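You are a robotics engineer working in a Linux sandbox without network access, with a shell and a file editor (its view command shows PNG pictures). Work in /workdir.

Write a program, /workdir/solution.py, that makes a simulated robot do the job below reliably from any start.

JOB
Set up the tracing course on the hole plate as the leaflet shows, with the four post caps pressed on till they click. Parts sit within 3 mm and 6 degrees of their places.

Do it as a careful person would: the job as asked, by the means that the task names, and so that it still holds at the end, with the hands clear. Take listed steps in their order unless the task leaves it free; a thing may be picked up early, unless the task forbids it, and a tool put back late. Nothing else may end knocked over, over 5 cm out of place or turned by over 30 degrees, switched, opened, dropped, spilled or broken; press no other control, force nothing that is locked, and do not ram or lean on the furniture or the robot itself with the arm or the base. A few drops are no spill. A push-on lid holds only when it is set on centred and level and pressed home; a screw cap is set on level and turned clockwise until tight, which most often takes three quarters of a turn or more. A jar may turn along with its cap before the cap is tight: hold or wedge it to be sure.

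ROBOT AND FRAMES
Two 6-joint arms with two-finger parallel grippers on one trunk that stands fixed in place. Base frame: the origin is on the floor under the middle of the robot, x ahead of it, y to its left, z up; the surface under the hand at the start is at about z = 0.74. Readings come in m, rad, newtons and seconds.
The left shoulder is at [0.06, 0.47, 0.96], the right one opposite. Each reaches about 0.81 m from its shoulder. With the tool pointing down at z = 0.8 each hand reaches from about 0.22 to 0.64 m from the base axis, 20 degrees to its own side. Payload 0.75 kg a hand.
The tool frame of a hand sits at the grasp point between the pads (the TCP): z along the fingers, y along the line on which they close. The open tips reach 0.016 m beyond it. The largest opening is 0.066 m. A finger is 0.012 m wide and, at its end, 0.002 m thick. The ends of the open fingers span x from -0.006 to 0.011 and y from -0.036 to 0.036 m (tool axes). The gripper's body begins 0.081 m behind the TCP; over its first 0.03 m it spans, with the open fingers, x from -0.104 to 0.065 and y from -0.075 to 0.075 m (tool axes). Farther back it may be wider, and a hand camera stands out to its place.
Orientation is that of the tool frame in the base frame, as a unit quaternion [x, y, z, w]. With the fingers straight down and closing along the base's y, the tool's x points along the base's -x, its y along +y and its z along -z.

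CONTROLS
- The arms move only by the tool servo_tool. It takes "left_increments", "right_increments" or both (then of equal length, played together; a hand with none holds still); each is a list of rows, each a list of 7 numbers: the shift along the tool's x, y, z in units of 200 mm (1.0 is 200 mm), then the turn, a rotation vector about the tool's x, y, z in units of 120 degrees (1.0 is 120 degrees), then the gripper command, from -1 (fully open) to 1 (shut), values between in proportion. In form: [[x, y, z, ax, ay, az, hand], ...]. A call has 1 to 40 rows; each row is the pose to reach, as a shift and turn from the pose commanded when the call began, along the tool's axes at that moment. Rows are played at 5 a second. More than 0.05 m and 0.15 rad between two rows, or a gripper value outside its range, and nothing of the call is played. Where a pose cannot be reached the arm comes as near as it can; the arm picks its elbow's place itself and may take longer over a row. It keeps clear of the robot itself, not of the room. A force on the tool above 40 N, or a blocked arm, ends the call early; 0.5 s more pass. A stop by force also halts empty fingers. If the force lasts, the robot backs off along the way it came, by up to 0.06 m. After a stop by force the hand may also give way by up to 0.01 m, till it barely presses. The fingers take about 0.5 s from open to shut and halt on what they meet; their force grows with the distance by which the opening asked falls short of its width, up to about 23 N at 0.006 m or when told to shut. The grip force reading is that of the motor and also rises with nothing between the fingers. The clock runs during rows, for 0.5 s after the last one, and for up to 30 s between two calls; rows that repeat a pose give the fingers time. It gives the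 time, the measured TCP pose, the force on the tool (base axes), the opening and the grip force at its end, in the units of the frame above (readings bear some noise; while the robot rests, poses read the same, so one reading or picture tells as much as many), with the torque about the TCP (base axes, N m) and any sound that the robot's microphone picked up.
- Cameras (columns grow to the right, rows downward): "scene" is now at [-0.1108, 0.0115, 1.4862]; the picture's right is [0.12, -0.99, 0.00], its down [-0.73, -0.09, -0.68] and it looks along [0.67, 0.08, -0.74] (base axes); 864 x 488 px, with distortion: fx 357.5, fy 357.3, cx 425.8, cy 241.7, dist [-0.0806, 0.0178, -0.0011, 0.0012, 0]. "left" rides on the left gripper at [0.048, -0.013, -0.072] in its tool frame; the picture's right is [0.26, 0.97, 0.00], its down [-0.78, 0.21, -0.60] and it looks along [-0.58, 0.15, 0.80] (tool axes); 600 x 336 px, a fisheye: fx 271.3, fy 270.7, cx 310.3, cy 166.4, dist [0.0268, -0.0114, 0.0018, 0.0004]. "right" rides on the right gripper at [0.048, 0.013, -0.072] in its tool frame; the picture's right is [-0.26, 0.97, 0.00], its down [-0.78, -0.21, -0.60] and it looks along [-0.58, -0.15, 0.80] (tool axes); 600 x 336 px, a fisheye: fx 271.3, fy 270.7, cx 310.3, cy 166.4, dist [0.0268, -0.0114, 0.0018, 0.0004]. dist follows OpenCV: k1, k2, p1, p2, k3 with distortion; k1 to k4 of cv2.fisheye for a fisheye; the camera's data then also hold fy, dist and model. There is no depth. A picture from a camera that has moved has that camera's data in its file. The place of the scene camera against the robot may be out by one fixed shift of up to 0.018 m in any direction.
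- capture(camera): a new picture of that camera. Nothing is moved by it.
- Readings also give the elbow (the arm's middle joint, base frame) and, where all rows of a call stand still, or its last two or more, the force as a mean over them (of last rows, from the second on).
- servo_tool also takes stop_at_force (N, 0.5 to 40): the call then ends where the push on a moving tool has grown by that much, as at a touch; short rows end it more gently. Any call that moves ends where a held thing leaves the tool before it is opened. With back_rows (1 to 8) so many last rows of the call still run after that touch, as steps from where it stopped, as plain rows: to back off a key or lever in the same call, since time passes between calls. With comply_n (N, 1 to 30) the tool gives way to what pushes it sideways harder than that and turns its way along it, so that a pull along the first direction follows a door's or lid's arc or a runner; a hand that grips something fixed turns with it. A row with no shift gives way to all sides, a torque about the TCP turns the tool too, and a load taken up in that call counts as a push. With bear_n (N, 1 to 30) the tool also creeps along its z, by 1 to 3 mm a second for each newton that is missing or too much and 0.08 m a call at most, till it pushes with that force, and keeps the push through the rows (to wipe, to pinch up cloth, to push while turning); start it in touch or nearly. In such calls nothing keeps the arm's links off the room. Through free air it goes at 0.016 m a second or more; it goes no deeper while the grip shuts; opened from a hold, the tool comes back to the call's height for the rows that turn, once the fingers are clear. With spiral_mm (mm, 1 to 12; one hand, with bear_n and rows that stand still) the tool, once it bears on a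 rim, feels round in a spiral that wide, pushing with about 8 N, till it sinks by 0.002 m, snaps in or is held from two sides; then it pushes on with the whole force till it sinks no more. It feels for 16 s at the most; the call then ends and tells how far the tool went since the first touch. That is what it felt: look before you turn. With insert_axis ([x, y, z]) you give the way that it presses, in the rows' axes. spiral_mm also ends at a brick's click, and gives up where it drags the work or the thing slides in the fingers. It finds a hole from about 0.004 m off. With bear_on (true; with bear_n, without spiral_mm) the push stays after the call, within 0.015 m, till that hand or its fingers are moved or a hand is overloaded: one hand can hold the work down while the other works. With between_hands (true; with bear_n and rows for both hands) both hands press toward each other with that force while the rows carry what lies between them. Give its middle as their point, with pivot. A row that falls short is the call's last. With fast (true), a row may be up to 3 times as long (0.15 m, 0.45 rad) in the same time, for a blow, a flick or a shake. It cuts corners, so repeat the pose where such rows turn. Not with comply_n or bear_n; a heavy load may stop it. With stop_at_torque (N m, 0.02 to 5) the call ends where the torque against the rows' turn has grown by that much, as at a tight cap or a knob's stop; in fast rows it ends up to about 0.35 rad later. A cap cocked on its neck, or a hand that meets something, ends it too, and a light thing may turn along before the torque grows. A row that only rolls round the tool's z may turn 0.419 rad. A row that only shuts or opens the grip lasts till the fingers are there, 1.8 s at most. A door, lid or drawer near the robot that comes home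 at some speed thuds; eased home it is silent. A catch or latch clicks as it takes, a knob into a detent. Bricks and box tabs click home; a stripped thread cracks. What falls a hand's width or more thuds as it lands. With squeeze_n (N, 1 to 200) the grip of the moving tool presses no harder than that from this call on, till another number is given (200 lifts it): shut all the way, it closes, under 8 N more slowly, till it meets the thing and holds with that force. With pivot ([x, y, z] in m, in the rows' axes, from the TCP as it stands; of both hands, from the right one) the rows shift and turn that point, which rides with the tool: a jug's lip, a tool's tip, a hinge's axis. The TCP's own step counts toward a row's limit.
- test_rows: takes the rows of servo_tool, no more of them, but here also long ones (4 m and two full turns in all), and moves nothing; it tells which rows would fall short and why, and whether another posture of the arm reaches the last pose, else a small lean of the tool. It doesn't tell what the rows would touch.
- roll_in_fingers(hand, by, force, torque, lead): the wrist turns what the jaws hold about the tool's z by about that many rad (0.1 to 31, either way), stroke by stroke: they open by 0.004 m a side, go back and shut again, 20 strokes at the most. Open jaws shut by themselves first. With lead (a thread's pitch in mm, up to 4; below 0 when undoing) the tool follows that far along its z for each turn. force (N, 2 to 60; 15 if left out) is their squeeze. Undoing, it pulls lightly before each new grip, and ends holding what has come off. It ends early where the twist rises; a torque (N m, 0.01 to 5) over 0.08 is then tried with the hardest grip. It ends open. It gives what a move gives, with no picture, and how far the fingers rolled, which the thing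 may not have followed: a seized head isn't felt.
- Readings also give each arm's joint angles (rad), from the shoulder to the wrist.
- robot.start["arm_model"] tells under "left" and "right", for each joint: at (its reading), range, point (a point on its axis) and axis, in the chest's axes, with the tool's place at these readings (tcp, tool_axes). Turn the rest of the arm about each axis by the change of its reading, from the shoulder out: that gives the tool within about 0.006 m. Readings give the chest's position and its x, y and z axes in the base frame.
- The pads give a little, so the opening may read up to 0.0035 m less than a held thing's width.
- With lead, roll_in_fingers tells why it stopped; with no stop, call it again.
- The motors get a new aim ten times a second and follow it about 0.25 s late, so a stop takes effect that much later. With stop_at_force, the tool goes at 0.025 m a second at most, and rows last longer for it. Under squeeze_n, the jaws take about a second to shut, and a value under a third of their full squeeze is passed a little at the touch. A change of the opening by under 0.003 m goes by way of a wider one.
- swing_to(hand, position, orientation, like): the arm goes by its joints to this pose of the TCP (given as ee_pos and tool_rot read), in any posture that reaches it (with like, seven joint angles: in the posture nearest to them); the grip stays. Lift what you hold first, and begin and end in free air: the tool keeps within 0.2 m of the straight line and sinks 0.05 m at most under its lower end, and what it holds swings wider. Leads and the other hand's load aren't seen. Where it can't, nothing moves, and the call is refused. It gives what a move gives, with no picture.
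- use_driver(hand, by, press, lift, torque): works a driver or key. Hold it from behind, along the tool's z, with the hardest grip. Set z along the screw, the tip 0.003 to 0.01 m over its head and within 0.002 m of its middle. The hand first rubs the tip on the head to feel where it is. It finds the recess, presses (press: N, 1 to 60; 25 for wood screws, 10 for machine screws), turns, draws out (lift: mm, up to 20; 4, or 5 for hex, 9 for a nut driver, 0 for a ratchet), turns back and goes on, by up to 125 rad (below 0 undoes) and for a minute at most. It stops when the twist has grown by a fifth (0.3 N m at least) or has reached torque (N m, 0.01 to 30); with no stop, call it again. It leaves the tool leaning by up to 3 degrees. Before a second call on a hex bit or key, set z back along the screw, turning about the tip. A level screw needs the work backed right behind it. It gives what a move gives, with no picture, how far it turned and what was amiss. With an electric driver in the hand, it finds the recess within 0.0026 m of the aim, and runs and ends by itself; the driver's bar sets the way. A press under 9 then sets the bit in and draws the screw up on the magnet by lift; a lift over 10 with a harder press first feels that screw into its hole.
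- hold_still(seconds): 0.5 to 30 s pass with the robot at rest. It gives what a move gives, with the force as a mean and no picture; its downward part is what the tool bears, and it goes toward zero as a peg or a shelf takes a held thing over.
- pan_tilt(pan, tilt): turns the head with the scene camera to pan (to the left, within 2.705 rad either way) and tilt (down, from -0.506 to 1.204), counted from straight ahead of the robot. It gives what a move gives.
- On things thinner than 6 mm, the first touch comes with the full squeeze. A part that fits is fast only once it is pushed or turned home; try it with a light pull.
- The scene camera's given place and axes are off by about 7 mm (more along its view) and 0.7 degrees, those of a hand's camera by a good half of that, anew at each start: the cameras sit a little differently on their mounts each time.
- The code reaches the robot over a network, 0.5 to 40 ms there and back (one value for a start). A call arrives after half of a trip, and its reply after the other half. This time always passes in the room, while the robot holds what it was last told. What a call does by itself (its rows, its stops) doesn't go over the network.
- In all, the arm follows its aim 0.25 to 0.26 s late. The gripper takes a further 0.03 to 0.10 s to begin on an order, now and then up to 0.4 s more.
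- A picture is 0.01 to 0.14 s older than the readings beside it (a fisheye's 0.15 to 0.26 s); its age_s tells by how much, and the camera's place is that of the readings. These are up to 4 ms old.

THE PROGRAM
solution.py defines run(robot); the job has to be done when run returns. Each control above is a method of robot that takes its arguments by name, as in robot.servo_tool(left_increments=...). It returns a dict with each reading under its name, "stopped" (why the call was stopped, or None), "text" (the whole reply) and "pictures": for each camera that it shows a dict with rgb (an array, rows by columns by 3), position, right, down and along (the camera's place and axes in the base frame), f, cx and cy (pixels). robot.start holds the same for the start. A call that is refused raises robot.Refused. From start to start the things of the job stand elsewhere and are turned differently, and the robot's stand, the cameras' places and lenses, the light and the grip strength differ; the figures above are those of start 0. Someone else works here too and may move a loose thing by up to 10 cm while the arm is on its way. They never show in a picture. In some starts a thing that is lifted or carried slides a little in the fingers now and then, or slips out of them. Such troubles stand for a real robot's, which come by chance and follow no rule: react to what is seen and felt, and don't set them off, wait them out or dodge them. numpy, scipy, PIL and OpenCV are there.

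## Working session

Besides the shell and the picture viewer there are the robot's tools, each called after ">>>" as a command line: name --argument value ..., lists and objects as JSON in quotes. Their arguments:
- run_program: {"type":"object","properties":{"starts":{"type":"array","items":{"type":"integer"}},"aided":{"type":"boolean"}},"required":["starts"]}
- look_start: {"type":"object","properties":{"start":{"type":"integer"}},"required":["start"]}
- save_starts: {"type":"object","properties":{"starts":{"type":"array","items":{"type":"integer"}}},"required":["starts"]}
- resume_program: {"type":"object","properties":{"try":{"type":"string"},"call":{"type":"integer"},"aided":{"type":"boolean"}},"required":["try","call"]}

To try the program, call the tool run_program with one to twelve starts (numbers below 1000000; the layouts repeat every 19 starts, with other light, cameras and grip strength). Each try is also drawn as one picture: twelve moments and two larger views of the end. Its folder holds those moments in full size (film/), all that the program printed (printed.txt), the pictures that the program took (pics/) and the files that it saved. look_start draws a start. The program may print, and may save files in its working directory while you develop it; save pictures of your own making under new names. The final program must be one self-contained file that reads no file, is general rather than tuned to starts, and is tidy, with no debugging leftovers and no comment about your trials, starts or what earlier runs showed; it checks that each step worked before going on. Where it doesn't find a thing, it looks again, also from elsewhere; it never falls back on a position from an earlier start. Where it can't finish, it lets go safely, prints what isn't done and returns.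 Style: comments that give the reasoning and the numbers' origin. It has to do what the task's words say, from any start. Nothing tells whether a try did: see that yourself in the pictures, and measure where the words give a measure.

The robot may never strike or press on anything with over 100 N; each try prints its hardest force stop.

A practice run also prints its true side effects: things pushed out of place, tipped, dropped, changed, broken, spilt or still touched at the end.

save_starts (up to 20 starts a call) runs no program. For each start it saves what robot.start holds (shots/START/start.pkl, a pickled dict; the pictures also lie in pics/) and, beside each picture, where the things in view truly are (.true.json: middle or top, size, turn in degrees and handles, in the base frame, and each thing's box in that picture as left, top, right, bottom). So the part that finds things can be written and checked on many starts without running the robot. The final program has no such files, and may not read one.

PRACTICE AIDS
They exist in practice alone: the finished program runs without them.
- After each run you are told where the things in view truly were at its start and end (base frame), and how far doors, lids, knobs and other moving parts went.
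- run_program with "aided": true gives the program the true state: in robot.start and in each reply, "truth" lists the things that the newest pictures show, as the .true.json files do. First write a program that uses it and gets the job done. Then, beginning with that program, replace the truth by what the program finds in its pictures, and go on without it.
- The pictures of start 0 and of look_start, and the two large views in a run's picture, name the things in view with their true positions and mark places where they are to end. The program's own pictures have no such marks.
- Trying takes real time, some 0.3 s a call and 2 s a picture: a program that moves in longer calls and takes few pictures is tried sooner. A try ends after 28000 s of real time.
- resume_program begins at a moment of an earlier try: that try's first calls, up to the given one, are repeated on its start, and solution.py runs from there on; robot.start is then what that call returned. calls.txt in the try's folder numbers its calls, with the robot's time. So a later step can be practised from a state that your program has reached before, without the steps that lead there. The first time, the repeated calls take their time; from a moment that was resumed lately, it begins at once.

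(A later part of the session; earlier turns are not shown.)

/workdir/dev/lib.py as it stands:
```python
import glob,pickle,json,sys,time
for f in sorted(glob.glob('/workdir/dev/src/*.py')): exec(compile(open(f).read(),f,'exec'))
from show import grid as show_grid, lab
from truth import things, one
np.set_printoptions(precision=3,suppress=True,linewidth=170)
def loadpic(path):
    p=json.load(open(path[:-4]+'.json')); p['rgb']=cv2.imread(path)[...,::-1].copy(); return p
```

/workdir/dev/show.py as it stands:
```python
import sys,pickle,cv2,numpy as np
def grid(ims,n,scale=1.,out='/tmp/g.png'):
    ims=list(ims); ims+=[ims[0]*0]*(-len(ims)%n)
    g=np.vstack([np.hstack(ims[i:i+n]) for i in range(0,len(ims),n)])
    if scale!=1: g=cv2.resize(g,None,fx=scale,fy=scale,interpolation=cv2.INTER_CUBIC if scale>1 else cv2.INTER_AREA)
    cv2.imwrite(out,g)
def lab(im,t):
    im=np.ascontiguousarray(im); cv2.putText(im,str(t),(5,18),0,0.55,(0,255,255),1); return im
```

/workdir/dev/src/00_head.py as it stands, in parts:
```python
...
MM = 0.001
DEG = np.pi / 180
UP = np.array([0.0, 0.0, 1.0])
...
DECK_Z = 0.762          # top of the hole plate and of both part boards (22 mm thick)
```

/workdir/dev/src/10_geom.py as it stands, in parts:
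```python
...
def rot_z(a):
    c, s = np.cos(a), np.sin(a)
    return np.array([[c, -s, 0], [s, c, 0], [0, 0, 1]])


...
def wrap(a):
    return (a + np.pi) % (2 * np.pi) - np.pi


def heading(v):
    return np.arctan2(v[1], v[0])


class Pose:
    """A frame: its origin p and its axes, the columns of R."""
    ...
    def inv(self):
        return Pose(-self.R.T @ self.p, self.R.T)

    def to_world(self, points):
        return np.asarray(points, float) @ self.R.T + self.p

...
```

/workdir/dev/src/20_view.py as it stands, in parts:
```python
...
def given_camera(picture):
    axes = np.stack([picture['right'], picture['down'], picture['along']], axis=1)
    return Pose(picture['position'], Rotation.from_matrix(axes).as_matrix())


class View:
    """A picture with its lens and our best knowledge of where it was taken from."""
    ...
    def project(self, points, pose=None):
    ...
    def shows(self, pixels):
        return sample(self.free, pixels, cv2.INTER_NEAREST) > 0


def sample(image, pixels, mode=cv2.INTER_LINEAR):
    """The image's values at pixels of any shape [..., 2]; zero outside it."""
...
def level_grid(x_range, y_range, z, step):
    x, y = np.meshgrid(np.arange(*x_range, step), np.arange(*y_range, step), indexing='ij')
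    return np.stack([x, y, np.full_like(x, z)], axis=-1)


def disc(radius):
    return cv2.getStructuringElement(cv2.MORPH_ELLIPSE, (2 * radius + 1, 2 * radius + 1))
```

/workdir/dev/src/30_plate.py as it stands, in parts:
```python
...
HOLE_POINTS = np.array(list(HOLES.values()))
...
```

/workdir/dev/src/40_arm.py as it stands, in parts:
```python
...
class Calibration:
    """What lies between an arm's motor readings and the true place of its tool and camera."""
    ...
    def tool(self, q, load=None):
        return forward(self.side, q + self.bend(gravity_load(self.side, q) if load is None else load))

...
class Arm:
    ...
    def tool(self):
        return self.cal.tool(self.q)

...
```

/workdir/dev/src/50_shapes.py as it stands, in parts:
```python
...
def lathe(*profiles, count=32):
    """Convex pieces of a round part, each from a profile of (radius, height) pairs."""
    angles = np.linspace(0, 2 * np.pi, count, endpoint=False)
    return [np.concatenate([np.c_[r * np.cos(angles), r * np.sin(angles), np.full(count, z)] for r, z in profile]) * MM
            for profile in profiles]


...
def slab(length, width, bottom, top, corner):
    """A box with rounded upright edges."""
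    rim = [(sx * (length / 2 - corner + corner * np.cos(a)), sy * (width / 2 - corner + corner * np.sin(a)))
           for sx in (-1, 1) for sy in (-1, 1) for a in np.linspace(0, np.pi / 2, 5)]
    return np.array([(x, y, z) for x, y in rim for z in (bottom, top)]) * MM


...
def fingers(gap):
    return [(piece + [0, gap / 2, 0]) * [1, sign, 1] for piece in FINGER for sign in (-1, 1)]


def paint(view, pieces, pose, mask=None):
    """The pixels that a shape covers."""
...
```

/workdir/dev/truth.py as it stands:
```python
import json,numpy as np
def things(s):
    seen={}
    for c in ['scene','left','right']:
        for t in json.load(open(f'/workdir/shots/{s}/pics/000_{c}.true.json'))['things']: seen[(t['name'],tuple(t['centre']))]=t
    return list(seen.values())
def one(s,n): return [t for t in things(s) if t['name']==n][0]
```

>>> run_program --starts '[0,1,4,5,7,8,10,15,16,18]'

```text
start 0: the program ran to its end; ended at 115 s after 96 calls; force stops 0; side effects: none; picture: runs/012_start0/film.png
truly, at the start (base frame, m): hole plate middle [0.464, 0.018, 0.753], turned 0.0 degrees; start cone middle [0.308, -0.071, 0.769], turned 83.0 degrees; gauge ball middle [0.63, -0.031, 0.773], turned -4.0 degrees; teach point middle [0.399, -0.437, 0.775], turned -128.0 degrees; finish cone middle [0.561, -0.129, 0.769], turned 91.0 degrees; course post middle [0.554, -0.207, 0.784], turned -93.0 degrees; course post middle [0.552, -0.257, 0.784], turned -93.0 degrees; course post middle [0.549, -0.307, 0.784], turned -93.0 degrees; course post middle [0.546, -0.357, 0.784], turned -93.0 degrees; wave contour middle [0.601, 0.249, 0.801], turned -97.0 degrees; zigzag contour middle [0.492, 0.262, 0.803], turned -97.0 degrees; arch contour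 middle [0.547, 0.256, 0.806], turned -97.0 degrees; spacer ring middle [0.429, 0.305, 0.766], turned -97.0 degrees; spacer ring middle [0.42, 0.236, 0.766], turned -97.0 degrees; post cap middle [0.395, -0.198, 0.771], turned -93.0 degrees; post cap middle [0.392, -0.248, 0.771], turned -93.0 degrees
truly, at the end (base frame, m): hole plate middle [0.464, 0.018, 0.753], turned 0.0 degrees; start cone middle [0.308, -0.071, 0.769], turned 83.0 degrees; gauge ball middle [0.63, -0.031, 0.773], turned -4.0 degrees; teach point middle [0.399, -0.437, 0.775], turned -128.0 degrees; finish cone middle [0.561, -0.129, 0.769], turned 91.0 degrees; course post middle [0.554, -0.207, 0.784], turned -93.0 degrees; course post middle [0.552, -0.257, 0.784], turned -93.0 degrees; course post middle [0.549, -0.307, 0.784], turned -93.0 degrees; course post middle [0.546, -0.357, 0.784], turned -93.0 degrees; wave contour middle [0.601, 0.249, 0.801], turned -97.0 degrees; zigzag contour middle [0.492, 0.262, 0.803], turned -97.0 degrees; arch contour middle [0.547, 0.256, 0.806], turned -97.0 degrees; spacer ring middle [0.429, 0.305, 0.766], turned -97.0 degrees; spacer ring middle [0.42, 0.236, 0.766], turned -97.0 degrees; post cap middle [0.395, -0.198, 0.771], turned -93.0 degrees; post cap middle [0.392, -0.248, 0.771], turned -93.0 degrees

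start 1: the program ran to its end; ended at 117 s after 96 calls; force stops 0; side effects: none; picture: runs/012_start1/film.png
truly, at the start (base frame, m): hole plate middle [0.437, -0.061, 0.753], turned -7.0 degrees; start cone middle [0.327, -0.219, 0.769], turned 90.0 degrees; gauge ball middle [0.315, -0.325, 0.75], turned 93.0 degrees; teach point middle [0.655, -0.474, 0.775], turned 63.0 degrees; finish cone middle [0.533, -0.25, 0.769], turned -160.0 degrees; course post middle [0.571, -0.307, 0.784], turned -88.0 degrees; course post middle [0.573, -0.357, 0.784], turned -88.0 degrees; course post middle [0.575, -0.407, 0.784], turned -88.0 degrees; course post middle [0.577, -0.457, 0.784], turned -88.0 degrees; wave contour middle [0.581, 0.175, 0.801], turned -90.0 degrees; zigzag contour middle [0.471, 0.176, 0.803], turned -90.0 degrees; arch contour middle [0.526, 0.175, 0.806], turned -90.0 degrees; spacer ring middle [0.403, 0.211, 0.766], turned -90.0 degrees; spacer ring middle [0.403, 0.141, 0.766], turned -90.0 degrees; post cap middle [0.412, -0.313, 0.771], turned -88.0 degrees; post cap middle [0.414, -0.363, 0.771], turned -88.0 degrees
truly, at the end (base frame, m): hole plate middle [0.437, -0.061, 0.753], turned -7.0 degrees; start cone middle [0.327, -0.219, 0.769], turned 90.0 degrees; gauge ball middle [0.315, -0.325, 0.75], turned 93.0 degrees; teach point middle [0.655, -0.474, 0.775], turned 63.0 degrees; finish cone middle [0.533, -0.25, 0.769], turned -160.0 degrees; course post middle [0.571, -0.307, 0.784], turned -88.0 degrees; course post middle [0.573, -0.357, 0.784], turned -88.0 degrees; course post middle [0.575, -0.407, 0.784], turned -88.0 degrees; course post middle [0.577, -0.457, 0.784], turned -88.0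 degrees; wave contour middle [0.581, 0.175, 0.801], turned -90.0 degrees; zigzag contour middle [0.471, 0.176, 0.803], turned -90.0 degrees; arch contour middle [0.526, 0.175, 0.806], turned -90.0 degrees; spacer ring middle [0.403, 0.211, 0.766], turned -90.0 degrees; spacer ring middle [0.403, 0.141, 0.766], turned -90.0 degrees; post cap middle [0.412, -0.313, 0.771], turned -88.0 degrees; post cap middle [0.414, -0.363, 0.771], turned -88.0 degrees

start 4: the program ran to its end; ended at 115 s after 96 calls; force stops 0; side effects: none; picture: runs/012_start4/film.png
truly, at the start (base frame, m): hole plate middle [0.464, -0.009, 0.753], turned -10.0 degrees; start cone middle [0.289, -0.144, 0.769], turned -146.0 degrees; gauge ball middle [0.509, -0.501, 0.773], turned 47.0 degrees; teach point middle [0.436, -0.484, 0.775], turned -153.0 degrees; finish cone middle [0.268, -0.367, 0.75], turned -87.0 degrees; course post middle [0.539, -0.197, 0.784], turned -90.0 degrees; course post middle [0.539, -0.247, 0.784], turned -90.0 degrees; course post middle [0.54, -0.297, 0.784], turned -90.0 degrees; course post middle [0.54, -0.347, 0.784], turned -90.0 degrees; wave contour middle [0.497, 0.231, 0.801], turned -111.0 degrees; zigzag contour middle [0.394, 0.269, 0.803], turned -111.0 degrees; arch contour middle [0.445, 0.25, 0.806], turned -111.0 degrees; spacer ring middle [0.343, 0.326, 0.766], turned -111.0 degrees; spacer ring middle [0.318, 0.261, 0.766], turned -111.0 degrees; post cap middle [0.379, -0.198, 0.771], turned -90.0 degrees; post cap middle [0.379, -0.248, 0.771], turned -90.0 degrees
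truly, at the end (base frame, m): hole plate middle [0.464, -0.009, 0.753], turned -10.0 degrees; start cone middle [0.289, -0.144, 0.769], turned -146.0 degrees; gauge ball middle [0.509, -0.501, 0.773], turned 47.0 degrees; teach point middle [0.436, -0.484, 0.775], turned -153.0 degrees; finish cone middle [0.268, -0.367, 0.75], turned -87.0 degrees; course post middle [0.539, -0.197, 0.784], turned -90.0 degrees; course post middle [0.539, -0.247, 0.784], turned -90.0 degrees; course post middle [0.54, -0.297, 0.784], turned -90.0 degrees; course post middle [0.54, -0.347, 0.784], turned -90.0 degrees; wave contour middle [0.497, 0.231, 0.801], turned -111.0 degrees; zigzag contour middle [0.394, 0.269, 0.803], turned -111.0 degrees; arch contour middle [0.445, 0.25, 0.806], turned -111.0 degrees; spacer ring middle [0.343, 0.326, 0.766], turned -111.0 degrees; spacer ring middle [0.318, 0.261, 0.766], turned -111.0 degrees; post cap middle [0.379, -0.198, 0.771], turned -90.0 degrees; post cap middle [0.379, -0.248, 0.771], turned -90.0 degrees

start 5: the program ran to its end; ended at 114 s after 96 calls; force stops 0; side effects: none; picture: runs/012_start5/film.png
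truly, at the start (base frame, m): hole plate middle [0.488, 0.01, 0.753], turned -178.0 degrees; start cone middle [0.539, -0.514, 0.769], turned 66.0 degrees; gauge ball middle [0.496, -0.16, 0.773], turned 27.0 degrees; teach point middle [0.676, -0.321, 0.775], turned 33.0 degrees; finish cone middle [0.401, -0.427, 0.769], turned -25.0 degrees; course post middle [0.565, -0.205, 0.784], turned -90.0 degrees; course post middle [0.565, -0.255, 0.784], turned -90.0 degrees; course post middle [0.565, -0.305, 0.784], turned -90.0 degrees; course post middle [0.565, -0.355, 0.784], turned -90.0 degrees; wave contour middle [0.536, 0.322, 0.795], turned 87.0 degrees; zigzag contour middle [0.422, 0.35, 0.795], turned -8.0 degrees; arch contour middle [0.432, 0.169, 0.798], turned 3.0 degrees; spacer ring middle [0.387, 0.297, 0.766], turned -86.0 degrees; spacer ring middle [0.391, 0.227, 0.766], turned -86.0 degrees; post cap middle [0.405, -0.205, 0.771], turned -90.0 degrees; post cap middle [0.405, -0.255, 0.771], turned -90.0 degrees
truly, at the end (base frame, m): hole plate middle [0.488, 0.01, 0.753], turned -178.0 degrees; start cone middle [0.539, -0.514, 0.769], turned 66.0 degrees; gauge ball middle [0.496, -0.16, 0.773], turned 27.0 degrees; teach point middle [0.676, -0.321, 0.775], turned 33.0 degrees; finish cone middle [0.401, -0.427, 0.769], turned -25.0 degrees; course post middle [0.565, -0.205, 0.784], turned -90.0 degrees; course post middle [0.565, -0.255, 0.784], turned -90.0 degrees; course post middle [0.565, -0.305, 0.784], turned -90.0 degrees; course post middle [0.565, -0.355, 0.784], turned -90.0 degrees; wave contour middle [0.536, 0.322, 0.795], turned 87.0 degrees; zigzag contour middle [0.422, 0.35, 0.795], turned -8.0 degrees; arch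 contour middle [0.432, 0.169, 0.798], turned 3.0 degrees; spacer ring middle [0.387, 0.297, 0.766], turned -86.0 degrees; spacer ring middle [0.391, 0.227, 0.766], turned -86.0 degrees; post cap middle [0.405, -0.205, 0.771], turned -90.0 degrees; post cap middle [0.405, -0.255, 0.771], turned -90.0 degrees

start 7: the program ran to its end; ended at 120 s after 96 calls; force stops 0; side effects: none; picture: runs/012_start7/film.png
truly, at the start (base frame, m): hole plate middle [0.572, -0.053, 0.753], turned 105.0 degrees; gauge ball middle [0.479, -0.555, 0.773], turned 42.0 degrees; teach point middle [0.376, -0.201, 0.775], turned -53.0 degrees; finish cone middle [0.622, -0.509, 0.75], turned 2.0 degrees; course post middle [0.615, -0.255, 0.784], turned -90.0 degrees; course post middle [0.615, -0.305, 0.784], turned -90.0 degrees; course post middle [0.615, -0.355, 0.784], turned -90.0 degrees; course post middle [0.615, -0.405, 0.784], turned -90.0 degrees; wave contour middle [0.625, 0.22, 0.801], turned -90.0 degrees; zigzag contour middle [0.515, 0.22, 0.803], turned -90.0 degrees; arch contour middle [0.57, 0.22, 0.806], turned -90.0 degrees; spacer ring middle [0.447, 0.255, 0.766], turned -90.0 degrees; spacer ring middle [0.447, 0.185, 0.766], turned -90.0 degrees; post cap middle [0.455, -0.255, 0.771], turned -90.0 degrees; post cap middle [0.455, -0.305, 0.771], turned -90.0 degrees; post cap middle [0.455, -0.355, 0.771], turned -90.0 degrees
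truly, at the end (base frame, m): hole plate middle [0.572, -0.053, 0.753], turned 105.0 degrees; start cone middle [0.594, -0.519, 0.769], turned -166.0 degrees; gauge ball middle [0.479, -0.555, 0.773], turned 42.0 degrees; teach point middle [0.376, -0.201, 0.775], turned -53.0 degrees; finish cone middle [0.622, -0.509, 0.75], turned 2.0 degrees; course post middle [0.615, -0.255, 0.784], turned -90.0 degrees; course post middle [0.615, -0.305, 0.784], turned -90.0 degrees; course post middle [0.615, -0.355, 0.784], turned -90.0 degrees; course post middle [0.615, -0.405, 0.784], turned -90.0 degrees; wave contour middle [0.625, 0.22, 0.801], turned -90.0 degrees; zigzag contour middle [0.515, 0.22, 0.803], turned -90.0 degrees; arch contour middle [0.57, 0.22, 0.806], turned -90.0 degrees; spacer ring middle [0.447, 0.255, 0.766], turned -90.0 degrees; spacer ring middle [0.447, 0.185, 0.766], turned -90.0 degrees; post cap middle [0.455, -0.255, 0.771], turned -90.0 degrees; post cap middle [0.455, -0.305, 0.771], turned -90.0 degrees

start 8: the program ran to its end; ended at 119 s after 96 calls; force stops 0; side effects: none; picture: runs/012_start8/film.png
truly, at the start (base frame, m): hole plate middle [0.505, -0.009, 0.753], turned 88.0 degrees; start cone middle [0.646, -0.127, 0.769], turned -141.0 degrees; gauge ball middle [0.636, -0.014, 0.773], turned -178.0 degrees; teach point middle [0.323, -0.144, 0.775], turned 20.0 degrees; finish cone middle [0.649, -0.174, 0.769], turned -89.0 degrees; course post middle [0.574, -0.218, 0.784], turned -94.0 degrees; course post middle [0.57, -0.268, 0.784], turned -94.0 degrees; course post middle [0.567, -0.318, 0.784], turned -94.0 degrees; course post middle [0.563, -0.368, 0.784], turned -94.0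 degrees; wave contour middle [0.612, 0.256, 0.801], turned -90.0 degrees; zigzag contour middle [0.502, 0.257, 0.803], turned -90.0 degrees; arch contour middle [0.557, 0.257, 0.806], turned -90.0 degrees; spacer ring middle [0.434, 0.292, 0.766], turned -90.0 degrees; spacer ring middle [0.433, 0.222, 0.766], turned -90.0 degrees; post cap middle [0.414, -0.207, 0.771], turned -94.0 degrees; post cap middle [0.411, -0.257, 0.771], turned -94.0 degrees
truly, at the end (base frame, m): hole plate middle [0.505, -0.009, 0.753], turned 88.0 degrees; start cone middle [0.646, -0.127, 0.769], turned -141.0 degrees; gauge ball middle [0.636, -0.014, 0.773], turned -178.0 degrees; teach point middle [0.323, -0.144, 0.775], turned 20.0 degrees; finish cone middle [0.649, -0.174, 0.769], turned -89.0 degrees; course post middle [0.574, -0.218, 0.784], turned -94.0 degrees; course post middle [0.57, -0.268, 0.784], turned -94.0 degrees; course post middle [0.567, -0.318, 0.784], turned -94.0 degrees; course post middle [0.563, -0.368, 0.784], turned -94.0 degrees; wave contour middle [0.612, 0.256, 0.801], turned -90.0 degrees; zigzag contour middle [0.502, 0.257, 0.803], turned -90.0 degrees; arch contour middle [0.557, 0.257, 0.806], turned -90.0 degrees; spacer ring middle [0.434, 0.292, 0.766], turned -90.0 degrees; spacer ring middle [0.433, 0.222, 0.766], turned -90.0 degrees; post cap middle [0.414, -0.207, 0.771], turned -94.0 degrees; post cap middle [0.411, -0.257, 0.771], turned -94.0 degrees
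none left 0
plate [ 0.5  -0.01  0.76] 87.80994450970353
left [ 1.42  0.33 -0.15 -3.48  0.73 -3.91] [1.94 2.49 5.33] [-0.57  0.1   0.04 -0.04  0.01 -0.14]
right [-0.25  0.29 -0.44 -0.03  2.8  -0.71] [1.11 0.57 3.6 ] [-0.2  -0.33 -0.02 -0.02 -0.03 -0.06]

start 10: the program ran to its end; ended at 113 s after 96 calls; force stops 0; side effects: none; picture: runs/012_start10/film.png
truly, at the start (base frame, m): hole plate middle [0.455, 0.008, 0.753], turned -173.0 degrees; start cone middle [0.63, -0.004, 0.769], turned 83.0 degrees; gauge ball middle [0.666, -0.423, 0.773], turned -54.0 degrees; teach point middle [0.67, -0.295, 0.775], turned -158.0 degrees; finish cone middle [0.649, -0.379, 0.769], turned -41.0 degrees; course post middle [0.563, -0.193, 0.784], turned -89.0 degrees; course post middle [0.564, -0.243, 0.784], turned -89.0 degrees; course post middle [0.565, -0.293, 0.784], turned -89.0 degrees; course post middle [0.566, -0.343, 0.784], turned -89.0 degrees; wave contour middle [0.598, 0.244, 0.801], turned -111.0 degrees; zigzag contour middle [0.495, 0.284, 0.803], turned -111.0 degrees; arch contour middle [0.547, 0.264, 0.806], turned -111.0 degrees; spacer ring middle [0.445, 0.341, 0.766], turned -111.0 degrees; spacer ring middle [0.419, 0.276, 0.766], turned -111.0 degrees; post cap middle [0.403, -0.197, 0.771], turned -89.0 degrees; post cap middle [0.404, -0.247, 0.771], turned -89.0 degrees
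truly, at the end (base frame, m): hole plate middle [0.455, 0.008, 0.753], turned -173.0 degrees; start cone middle [0.63, -0.004, 0.769], turned 83.0 degrees; gauge ball middle [0.666, -0.423, 0.773], turned -54.0 degrees; teach point middle [0.67, -0.295, 0.775], turned -158.0 degrees; finish cone middle [0.649, -0.379, 0.769], turned -41.0 degrees; course post middle [0.563, -0.193, 0.784], turned -89.0 degrees; course post middle [0.564, -0.243, 0.784], turned -89.0 degrees; course post middle [0.565, -0.293, 0.784], turned -89.0 degrees; course post middle [0.566, -0.343, 0.784], turned -89.0 degrees; wave contour middle [0.598, 0.244, 0.801], turned -111.0 degrees; zigzag contour middle [0.495, 0.284, 0.803], turned -111.0 degrees; arch contour middle [0.547, 0.264, 0.806], turned -111.0 degrees; spacer ring middle [0.445, 0.341, 0.766], turned -111.0 degrees; spacer ring middle [0.419, 0.276, 0.766], turned -111.0 degrees; post cap middle [0.403, -0.197, 0.771], turned -89.0 degrees; post cap middle [0.404, -0.247, 0.771], turned -89.0 degrees

start 15: the program ran to its end; ended at 115 s after 96 calls; force stops 0; side effects: none; picture: runs/012_start15/film.png
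truly, at the start (base frame, m): hole plate middle [0.491, 0.0, 0.753], turned 1.0 degrees; start cone middle [0.651, -0.038, 0.769], turned -132.0 degrees; gauge ball middle [0.322, -0.171, 0.773], turned -42.0 degrees; teach point middle [0.437, -0.121, 0.775], turned 20.0 degrees; finish cone middle [0.543, -0.42, 0.769], turned 85.0 degrees; course post middle [0.558, -0.197, 0.784], turned -90.0 degrees; course post middle [0.558, -0.247, 0.784], turned -90.0 degrees; course post middle [0.557, -0.297, 0.784], turned -90.0 degrees; course post middle [0.557, -0.347, 0.784], turned -90.0 degrees; wave contour middle [0.619, 0.241, 0.801], turned -92.0 degrees; zigzag contour middle [0.51, 0.245, 0.803], turned -92.0 degrees; arch contour middle [0.565, 0.243, 0.806], turned -92.0 degrees; spacer ring middle [0.443, 0.283, 0.766], turned -92.0 degrees; spacer ring middle [0.452, 0.222, 0.766], turned 112.0 degrees; post cap middle [0.398, -0.197, 0.771], turned -90.0 degrees; post cap middle [0.398, -0.247, 0.771], turned -90.0 degrees
truly, at the end (base frame, m): hole plate middle [0.491, 0.0, 0.753], turned 1.0 degrees; start cone middle [0.651, -0.038, 0.769], turned -132.0 degrees; gauge ball middle [0.322, -0.171, 0.773], turned -42.0 degrees; teach point middle [0.437, -0.121, 0.775], turned 20.0 degrees; finish cone middle [0.543, -0.42, 0.769], turned 85.0 degrees; course post middle [0.558, -0.197, 0.784], turned -90.0 degrees; course post middle [0.558, -0.247, 0.784], turned -90.0 degrees; course post middle [0.557, -0.297, 0.784], turned -90.0 degrees; course post middle [0.557, -0.347, 0.784], turned -90.0 degrees; wave contour middle [0.619, 0.241, 0.801], turned -92.0 degrees; zigzag contour middle [0.51, 0.245, 0.803], turned -92.0 degrees; arch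 contour middle [0.565, 0.243, 0.806], turned -92.0 degrees; spacer ring middle [0.443, 0.283, 0.766], turned -92.0 degrees; spacer ring middle [0.452, 0.222, 0.766], turned 112.0 degrees; post cap middle [0.398, -0.197, 0.771], turned -90.0 degrees; post cap middle [0.398, -0.247, 0.771], turned -90.0 degrees

start 16: the program ran to its end; ended at 115 s after 96 calls; force stops 0; side effects: none; picture: runs/012_start16/film.png
truly, at the start (base frame, m): hole plate middle [0.506, -0.07, 0.753], turned -152.0 degrees; start cone middle [0.644, -0.377, 0.769], turned -15.0 degrees; gauge ball middle [0.311, -0.298, 0.75], turned 91.0 degrees; teach point middle [0.306, -0.226, 0.775], turned 98.0 degrees; finish cone middle [0.497, -0.519, 0.769], turned -94.0 degrees; course post middle [0.565, -0.255, 0.784], turned -90.0 degrees; course post middle [0.565, -0.305, 0.784], turned -90.0 degrees; course post middle [0.565, -0.355, 0.784], turned -90.0 degrees; course post middle [0.565, -0.405, 0.784], turned -90.0 degrees; wave contour middle [0.561, 0.205, 0.801], turned -103.0 degrees; zigzag contour middle [0.454, 0.229, 0.803], turned -103.0 degrees; arch contour middle [0.507, 0.217, 0.806], turned -103.0 degrees; spacer ring middle [0.395, 0.278, 0.766], turned -103.0 degrees; spacer ring middle [0.38, 0.21, 0.766], turned -103.0 degrees; post cap middle [0.405, -0.255, 0.771], turned -90.0 degrees; post cap middle [0.405, -0.305, 0.771], turned -90.0 degrees
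truly, at the end (base frame, m): hole plate middle [0.506, -0.07, 0.753], turned -152.0 degrees; start cone middle [0.644, -0.377, 0.769], turned -15.0 degrees; gauge ball middle [0.311, -0.298, 0.75], turned 91.0 degrees; teach point middle [0.306, -0.226, 0.775], turned 98.0 degrees; finish cone middle [0.497, -0.519, 0.769], turned -94.0 degrees; course post middle [0.565, -0.255, 0.784], turned -90.0 degrees; course post middle [0.565, -0.305, 0.784], turned -90.0 degrees; course post middle [0.565, -0.355, 0.784], turned -90.0 degrees; course post middle [0.565, -0.405, 0.784], turned -90.0 degrees; wave contour middle [0.561, 0.205, 0.801], turned -103.0 degrees; zigzag contour middle [0.454, 0.229, 0.803], turned -103.0 degrees; arch contour middle [0.507, 0.217, 0.806], turned -103.0 degrees; spacer ring middle [0.395, 0.278, 0.766], turned -103.0 degrees; spacer ring middle [0.38, 0.21, 0.766], turned -103.0 degrees; post cap middle [0.405, -0.255, 0.771], turned -90.0 degrees; post cap middle [0.405, -0.305, 0.771], turned -90.0 degrees

start 18: the program ran to its end; ended at 117 s after 96 calls; force stops 0; side effects: none; picture: runs/012_start18/film.png
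truly, at the start (base frame, m): hole plate middle [0.499, -0.045, 0.753], turned 145.0 degrees; start cone middle [0.317, -0.173, 0.75], turned -153.0 degrees; gauge ball middle [0.317, -0.09, 0.773], turned -4.0 degrees; teach point middle [0.629, -0.232, 0.775], turned 124.0 degrees; finish cone middle [0.629, -0.319, 0.769], turned -138.0 degrees; course post middle [0.565, -0.255, 0.784], turned -90.0 degrees; course post middle [0.565, -0.305, 0.784], turned -90.0 degrees; course post middle [0.565, -0.355, 0.784], turned -90.0 degrees; course post middle [0.565, -0.405, 0.784], turned -90.0 degrees; wave contour middle [0.575, 0.22, 0.801], turned -90.0 degrees; zigzag contour middle [0.465, 0.22, 0.803], turned -90.0 degrees; arch contour middle [0.52, 0.22, 0.806], turned -90.0 degrees; spacer ring middle [0.397, 0.255, 0.766], turned -90.0 degrees; spacer ring middle [0.386, 0.194, 0.766], turned 138.0 degrees; post cap middle [0.347, -0.204, 0.749], turned -177.0 degrees; post cap middle [0.405, -0.305, 0.771], turned -90.0 degrees
truly, at the end (base frame, m): hole plate middle [0.499, -0.045, 0.753], turned 145.0 degrees; start cone middle [0.317, -0.173, 0.75], turned -153.0 degrees; gauge ball middle [0.317, -0.09, 0.773], turned -4.0 degrees; teach point middle [0.629, -0.232, 0.775], turned 124.0 degrees; finish cone middle [0.629, -0.319, 0.769], turned -138.0 degrees; course post middle [0.565, -0.255, 0.784], turned -90.0 degrees; course post middle [0.565, -0.305, 0.784], turned -90.0 degrees; course post middle [0.565, -0.355, 0.784], turned -90.0 degrees; course post middle [0.565, -0.405, 0.784], turned -90.0 degrees; wave contour middle [0.575, 0.22, 0.801], turned -90.0 degrees; zigzag contour middle [0.465, 0.22, 0.803], turned -90.0 degrees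; arch contour middle [0.52, 0.22, 0.806], turned -90.0 degrees; spacer ring middle [0.397, 0.255, 0.766], turned -90.0 degrees; spacer ring middle [0.386, 0.194, 0.766], turned 138.0 degrees; post cap middle [0.347, -0.204, 0.749], turned -177.0 degrees; post cap middle [0.405, -0.305, 0.771], turned -90.0 degrees
```

```bash
cd /workdir/dev; cat > surv.py <<'EOF'
from lib import *
STARTS=[0,1,4,5,7,8,10,15,16,18]
def dec(p): return dict(p,rgb=cv2.imdecode(p['rgb'],1))
def load(s):
    d=pickle.load(open(f'/workdir/runs/012_start{s}/out.pkl','rb')); V=[]
    for side,q,gap,pic in d['S']:
        c=Calibration(side,d['cal'][side]); T=c.tool(q); v=View(dec(pic),T*c.mount); v.free[cv2.dilate(paint(v,fingers(gap),T),disc(4))>0]=0; V.append(v)
    plate=Pose(*d['plate']); t=one(s,'hole plate'); flipped=abs(wrap(heading(plate.R[:,0])-t['yaw']*DEG))>1
    if flipped: plate=plate*Pose(R=rot_z(np.pi))
    G=plate*Pose([*t['centre'][:2],DECK_Z],rot_z(t['yaw']*DEG)).inv()
    sc=dec(d['scene']); return V,View(sc,given_camera(sc)),plate,G,flipped
if __name__=='__main__':
    ims=[]
    for s in STARTS:
        V,sc,plate,G,fl=load(s); print(s,fl,(G.to_world(plate.p)-plate.p)/MM,heading(G.R[:,0])/DEG)
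        a,b=np.meshgrid(np.linspace(0.33,-0.25,390),np.linspace(0.34,-0.02,250)); X=np.stack([0.715+b*0.545,a,0.74+b*0.84],-1)
        im=np.zeros(a.shape+(3,),np.float32); best=np.full(a.shape,9.)
        for v in V[-1:]+V[24:26]+V[19:20]:
            px=v.project(X); dist=np.linalg.norm(X-v.pose.p,axis=-1)+(0.1 if v is not V[-1] else 0); use=v.shows(px)&(dist<best); im[use]=sample(v.rgb,px,cv2.INTER_CUBIC)[use]; best[use]=dist[use]
        ims.append(lab(np.clip(im*1.15,0,255).astype(np.uint8)[...,::-1],s))
    show_grid(ims,4)
EOF
python surv.py
```

```text
0 False [-1.807  4.606  0.   ] 0.5919611720980423
1 False [-1.468  1.388  0.   ] 0.1917345926987323
4 False [ 0.619 -0.471  0.   ] -0.2158905699690396
5 False [-7.093  1.131  0.   ] 0.2965471127918874
7 False [10.051 -3.472  0.   ] -0.52149674426222
8 False [-5.294 -0.677  0.   ] -0.19005549029646596
10 False [-2.649 -1.155  0.   ] 0.05809733736093883
15 False [2.871 1.056 0.   ] 0.4094624651760152
16 False [-0.555 -6.178  0.   ] -0.5499066176913554
18 True [-5.248  1.246  0.   ] 0.42947333639995533
```

View /tmp/g.png

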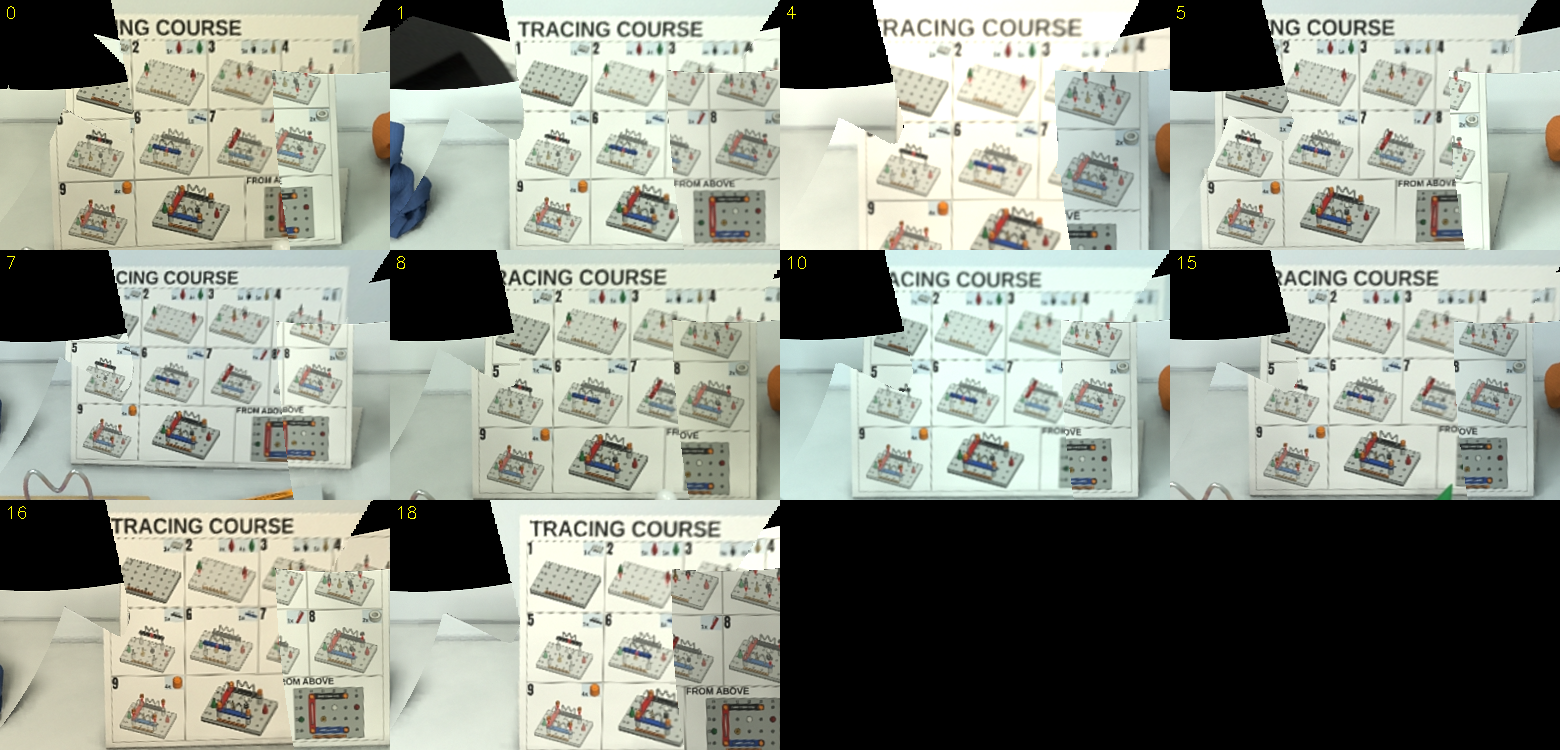

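```bash
cd /workdir/dev; cat > mos.py <<'EOF'
from surv import *
def mosaic(V,z=0.752,step=0.0015):
    X=level_grid((0.2,0.82),(-0.66,0.5),z,step)[::-1,::-1]; im=np.zeros(X.shape,np.float32); best=np.full(X.shape[:2],9.)
    for v in V:
        px=v.project(X); r=X-v.pose.p; dist=np.linalg.norm(r,axis=-1)**2/-r[...,2]; use=v.shows(px)&(dist<best); im[use]=sample(v.rgb,px)[use]; best[use]=dist[use]
    return np.clip(im,0,255).astype(np.uint8)[...,::-1]
if __name__=='__main__':
    ims=[]
    for s in (4,5,7,18):
        V,sc,plate,G,fl=load(s); ims.append(lab(mosaic(V[16:28]),s))
    show_grid(ims,2)
    for s in (0,4,10):
        V,sc,plate,G,fl=load(s); P=plate.to_world(level_grid((-.1,.1),(-.04,.05),0,.04).reshape(-1,3)+[0.02,0,0])
        out=[]
        for k in (0,3,7,8,11,15,20,21,25,26,27):
            px=V[k].project(P); c=np.median(sample(V[k].rgb,px)[V[k].shows(px)],axis=0); out.append('%d:%d %.2f %.2f'%(k,c[1],c[0]/c[1],c[2]/c[1]))
        print(s,' | '.join(out))
EOF
python mos.py 2>/dev/null
```

```text
0 0:147 0.96 0.88 | 3:129 0.99 0.87 | 7:148 0.96 0.88 | 8:206 0.91 0.93 | 11:165 0.91 0.92 | 15:189 0.92 0.93 | 20:254 1.00 1.00 | 21:174 0.92 0.92 | 25:118 0.96 0.88 | 26:130 0.96 0.88 | 27:137 0.97 0.88
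4 0:174 0.98 0.93 | 3:181 0.99 0.92 | 7:186 0.97 0.93 | 8:165 0.88 1.00 | 11:159 0.88 0.99 | 15:183 0.88 1.00 | 20:249 0.94 1.02 | 21:165 0.89 0.99 | 25:148 0.96 0.92 | 26:160 0.98 0.93 | 27:208 0.97 0.92
10 0:182 0.87 0.98 | 3:159 0.86 0.98 | 7:164 0.86 0.98 | 8:170 0.89 0.99 | 11:155 0.89 0.98 | 15:178 0.89 0.99 | 20:223 0.98 1.00 | 21:154 0.89 0.98 | 25:158 0.85 0.98 | 26:154 0.85 0.98 | 27:173 0.86 0.97
```

View /tmp/g.png

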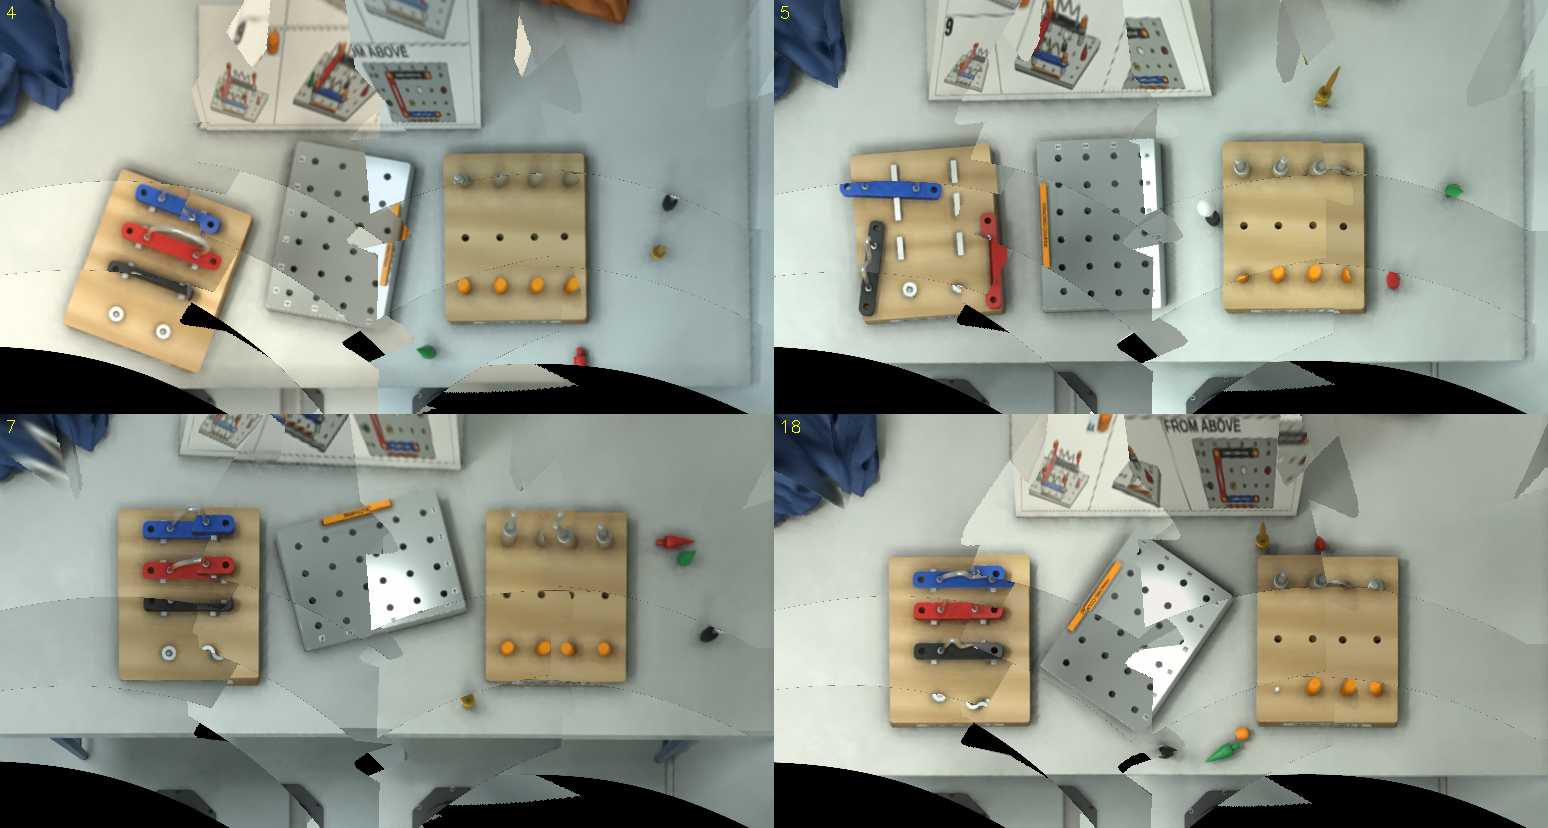

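```bash
cd /workdir/dev; cat > col.py <<'EOF'
from surv import *
from collections import defaultdict
D=defaultdict(list); cyl=lambda r,a,b: lathe([(r,a),(r,b)])
core={'start cone':cyl(6,18,32),'finish cone':cyl(6,18,32),'teach point':cyl(6,17,25),'gauge ball':cyl(6,16,22),'post cap':cyl(5.5,4,14),'course post':cyl(5,20,40),'spacer ring':cyl(8,3,7)}
for s in STARTS:
    V,sc,plate,G,fl=load(s)
    W={}
    for k in (0,8):
        px=V[k].rgb[V[k].free>0]; sat=np.ptp(px,axis=1)/(px.max(1)+1); m=(sat<0.25)&(px.max(1)>80)&(px.max(1)<240); W[k]=np.median(px[m]/px[m,1:2],axis=0)
    for i,v in enumerate(V[:28]):
        w=W[0 if i<8 or i>=22 else 8]; rgb=v.rgb/w; lvl=np.median(v.grey[v.free>0])
        def add(n,px):
            px=np.minimum(px,999)+8; D[n].append(np.c_[np.log(px[:,0]/px[:,1]),np.log(px[:,2]/px[:,1]),px.mean(1)/lvl][::max(1,len(px)//30)])
        for t in things(s):
            n=t['name']; P=G*Pose([*t['centre'][:2],t['foot_top_z'][0]],rot_z(t['yaw']*DEG))
            if n=='hole plate' or t['tilt']>3 or np.linalg.norm(P.p-v.pose.p)>0.33 or (v.pose.p-P.p)[2]<0.6*np.linalg.norm(P.p-v.pose.p) or not v.shows(v.project(P.p+UP*.015)[None])[0]: continue
            m=paint(v,core.get(n,[slab(60,14,6,7,3)]),P)*v.free>0
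            if m.sum()>20: add(n,rgb[m])
            if n=='course post':
                px=v.project(P.to_world([[0.02,-0.04,0.014],[0,-0.11,0.014],[-.02,-0.06,0.014]])); 
                if v.shows(px).all(): add('wood',sample(rgb,px))
        px=v.project(plate.to_world(HOLE_POINTS[:15]+[.02,.02,0])); 
        if v.shows(px).sum(): add('plate',sample(rgb,px)[v.shows(px)])
for n,L in D.items():
    X=np.concatenate(L); print(n.ljust(15),len(L),*[np.percentile(X[:,j],[3,15,50,85,97]).round(2) for j in range(3)])
EOF
python col.py
```

```text
spacer ring     79 [-0.01  0.01  0.02  0.04  0.08] [-0.11 -0.04  0.01  0.02  0.04] [0.47 0.74 1.32 1.62 1.69]
plate           245 [-0.03 -0.02 -0.01  0.    0.06] [-0.01 -0.    0.01  0.02  0.06] [0.95 1.04 1.1  1.23 1.68]
post cap        92 [0.47 0.49 0.52 0.56 0.58] [-1.43 -1.35 -1.26 -1.14 -0.98] [0.56 0.66 0.86 0.97 1.05]
start cone      30 [-1.03 -0.97 -0.86 -0.72 -0.52] [-0.6  -0.57 -0.53 -0.47 -0.38] [0.39 0.44 0.5  0.56 0.64]
zigzag contour  36 [-0.04 -0.03 -0.01  0.02  0.1 ] [-0.15 -0.01  0.02  0.03  0.04] [0.26 0.29 0.39 0.49 0.67]
gauge ball      24 [-0.07 -0.05 -0.03 -0.    0.03] [-0.06 -0.03 -0.    0.02  0.03] [0.24 0.27 0.31 0.36 0.72]
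finish cone     16 [0.68 0.98 1.14 1.21 1.25] [-0.2  -0.14 -0.11 -0.07 -0.05] [0.43 0.48 0.55 0.61 0.68]
course post     93 [-0.03 -0.01  0.07  0.14  0.16] [-0.24 -0.21 -0.1  -0.01  0.01] [0.58 0.68 0.78 0.89 1.09]
teach point     26 [0.19 0.22 0.24 0.29 0.37] [-1.35 -0.98 -0.85 -0.68 -0.46] [0.36 0.47 0.6  0.75 0.95]
wood            33 [0.16 0.17 0.18 0.2  0.2 ] [-0.33 -0.32 -0.29 -0.27 -0.26] [0.89 0.93 1.   1.04 1.06]
wave contour    26 [-0.56 -0.52 -0.46 -0.2   0.04] [0.03 0.44 0.64 0.66 0.68] [0.48 0.55 0.65 0.74 1.04]
arch contour    34 [0.33 0.87 1.09 1.18 1.2 ] [-0.12 -0.08 -0.05 -0.02  0.  ] [0.5  0.55 0.69 0.77 0.92]
```

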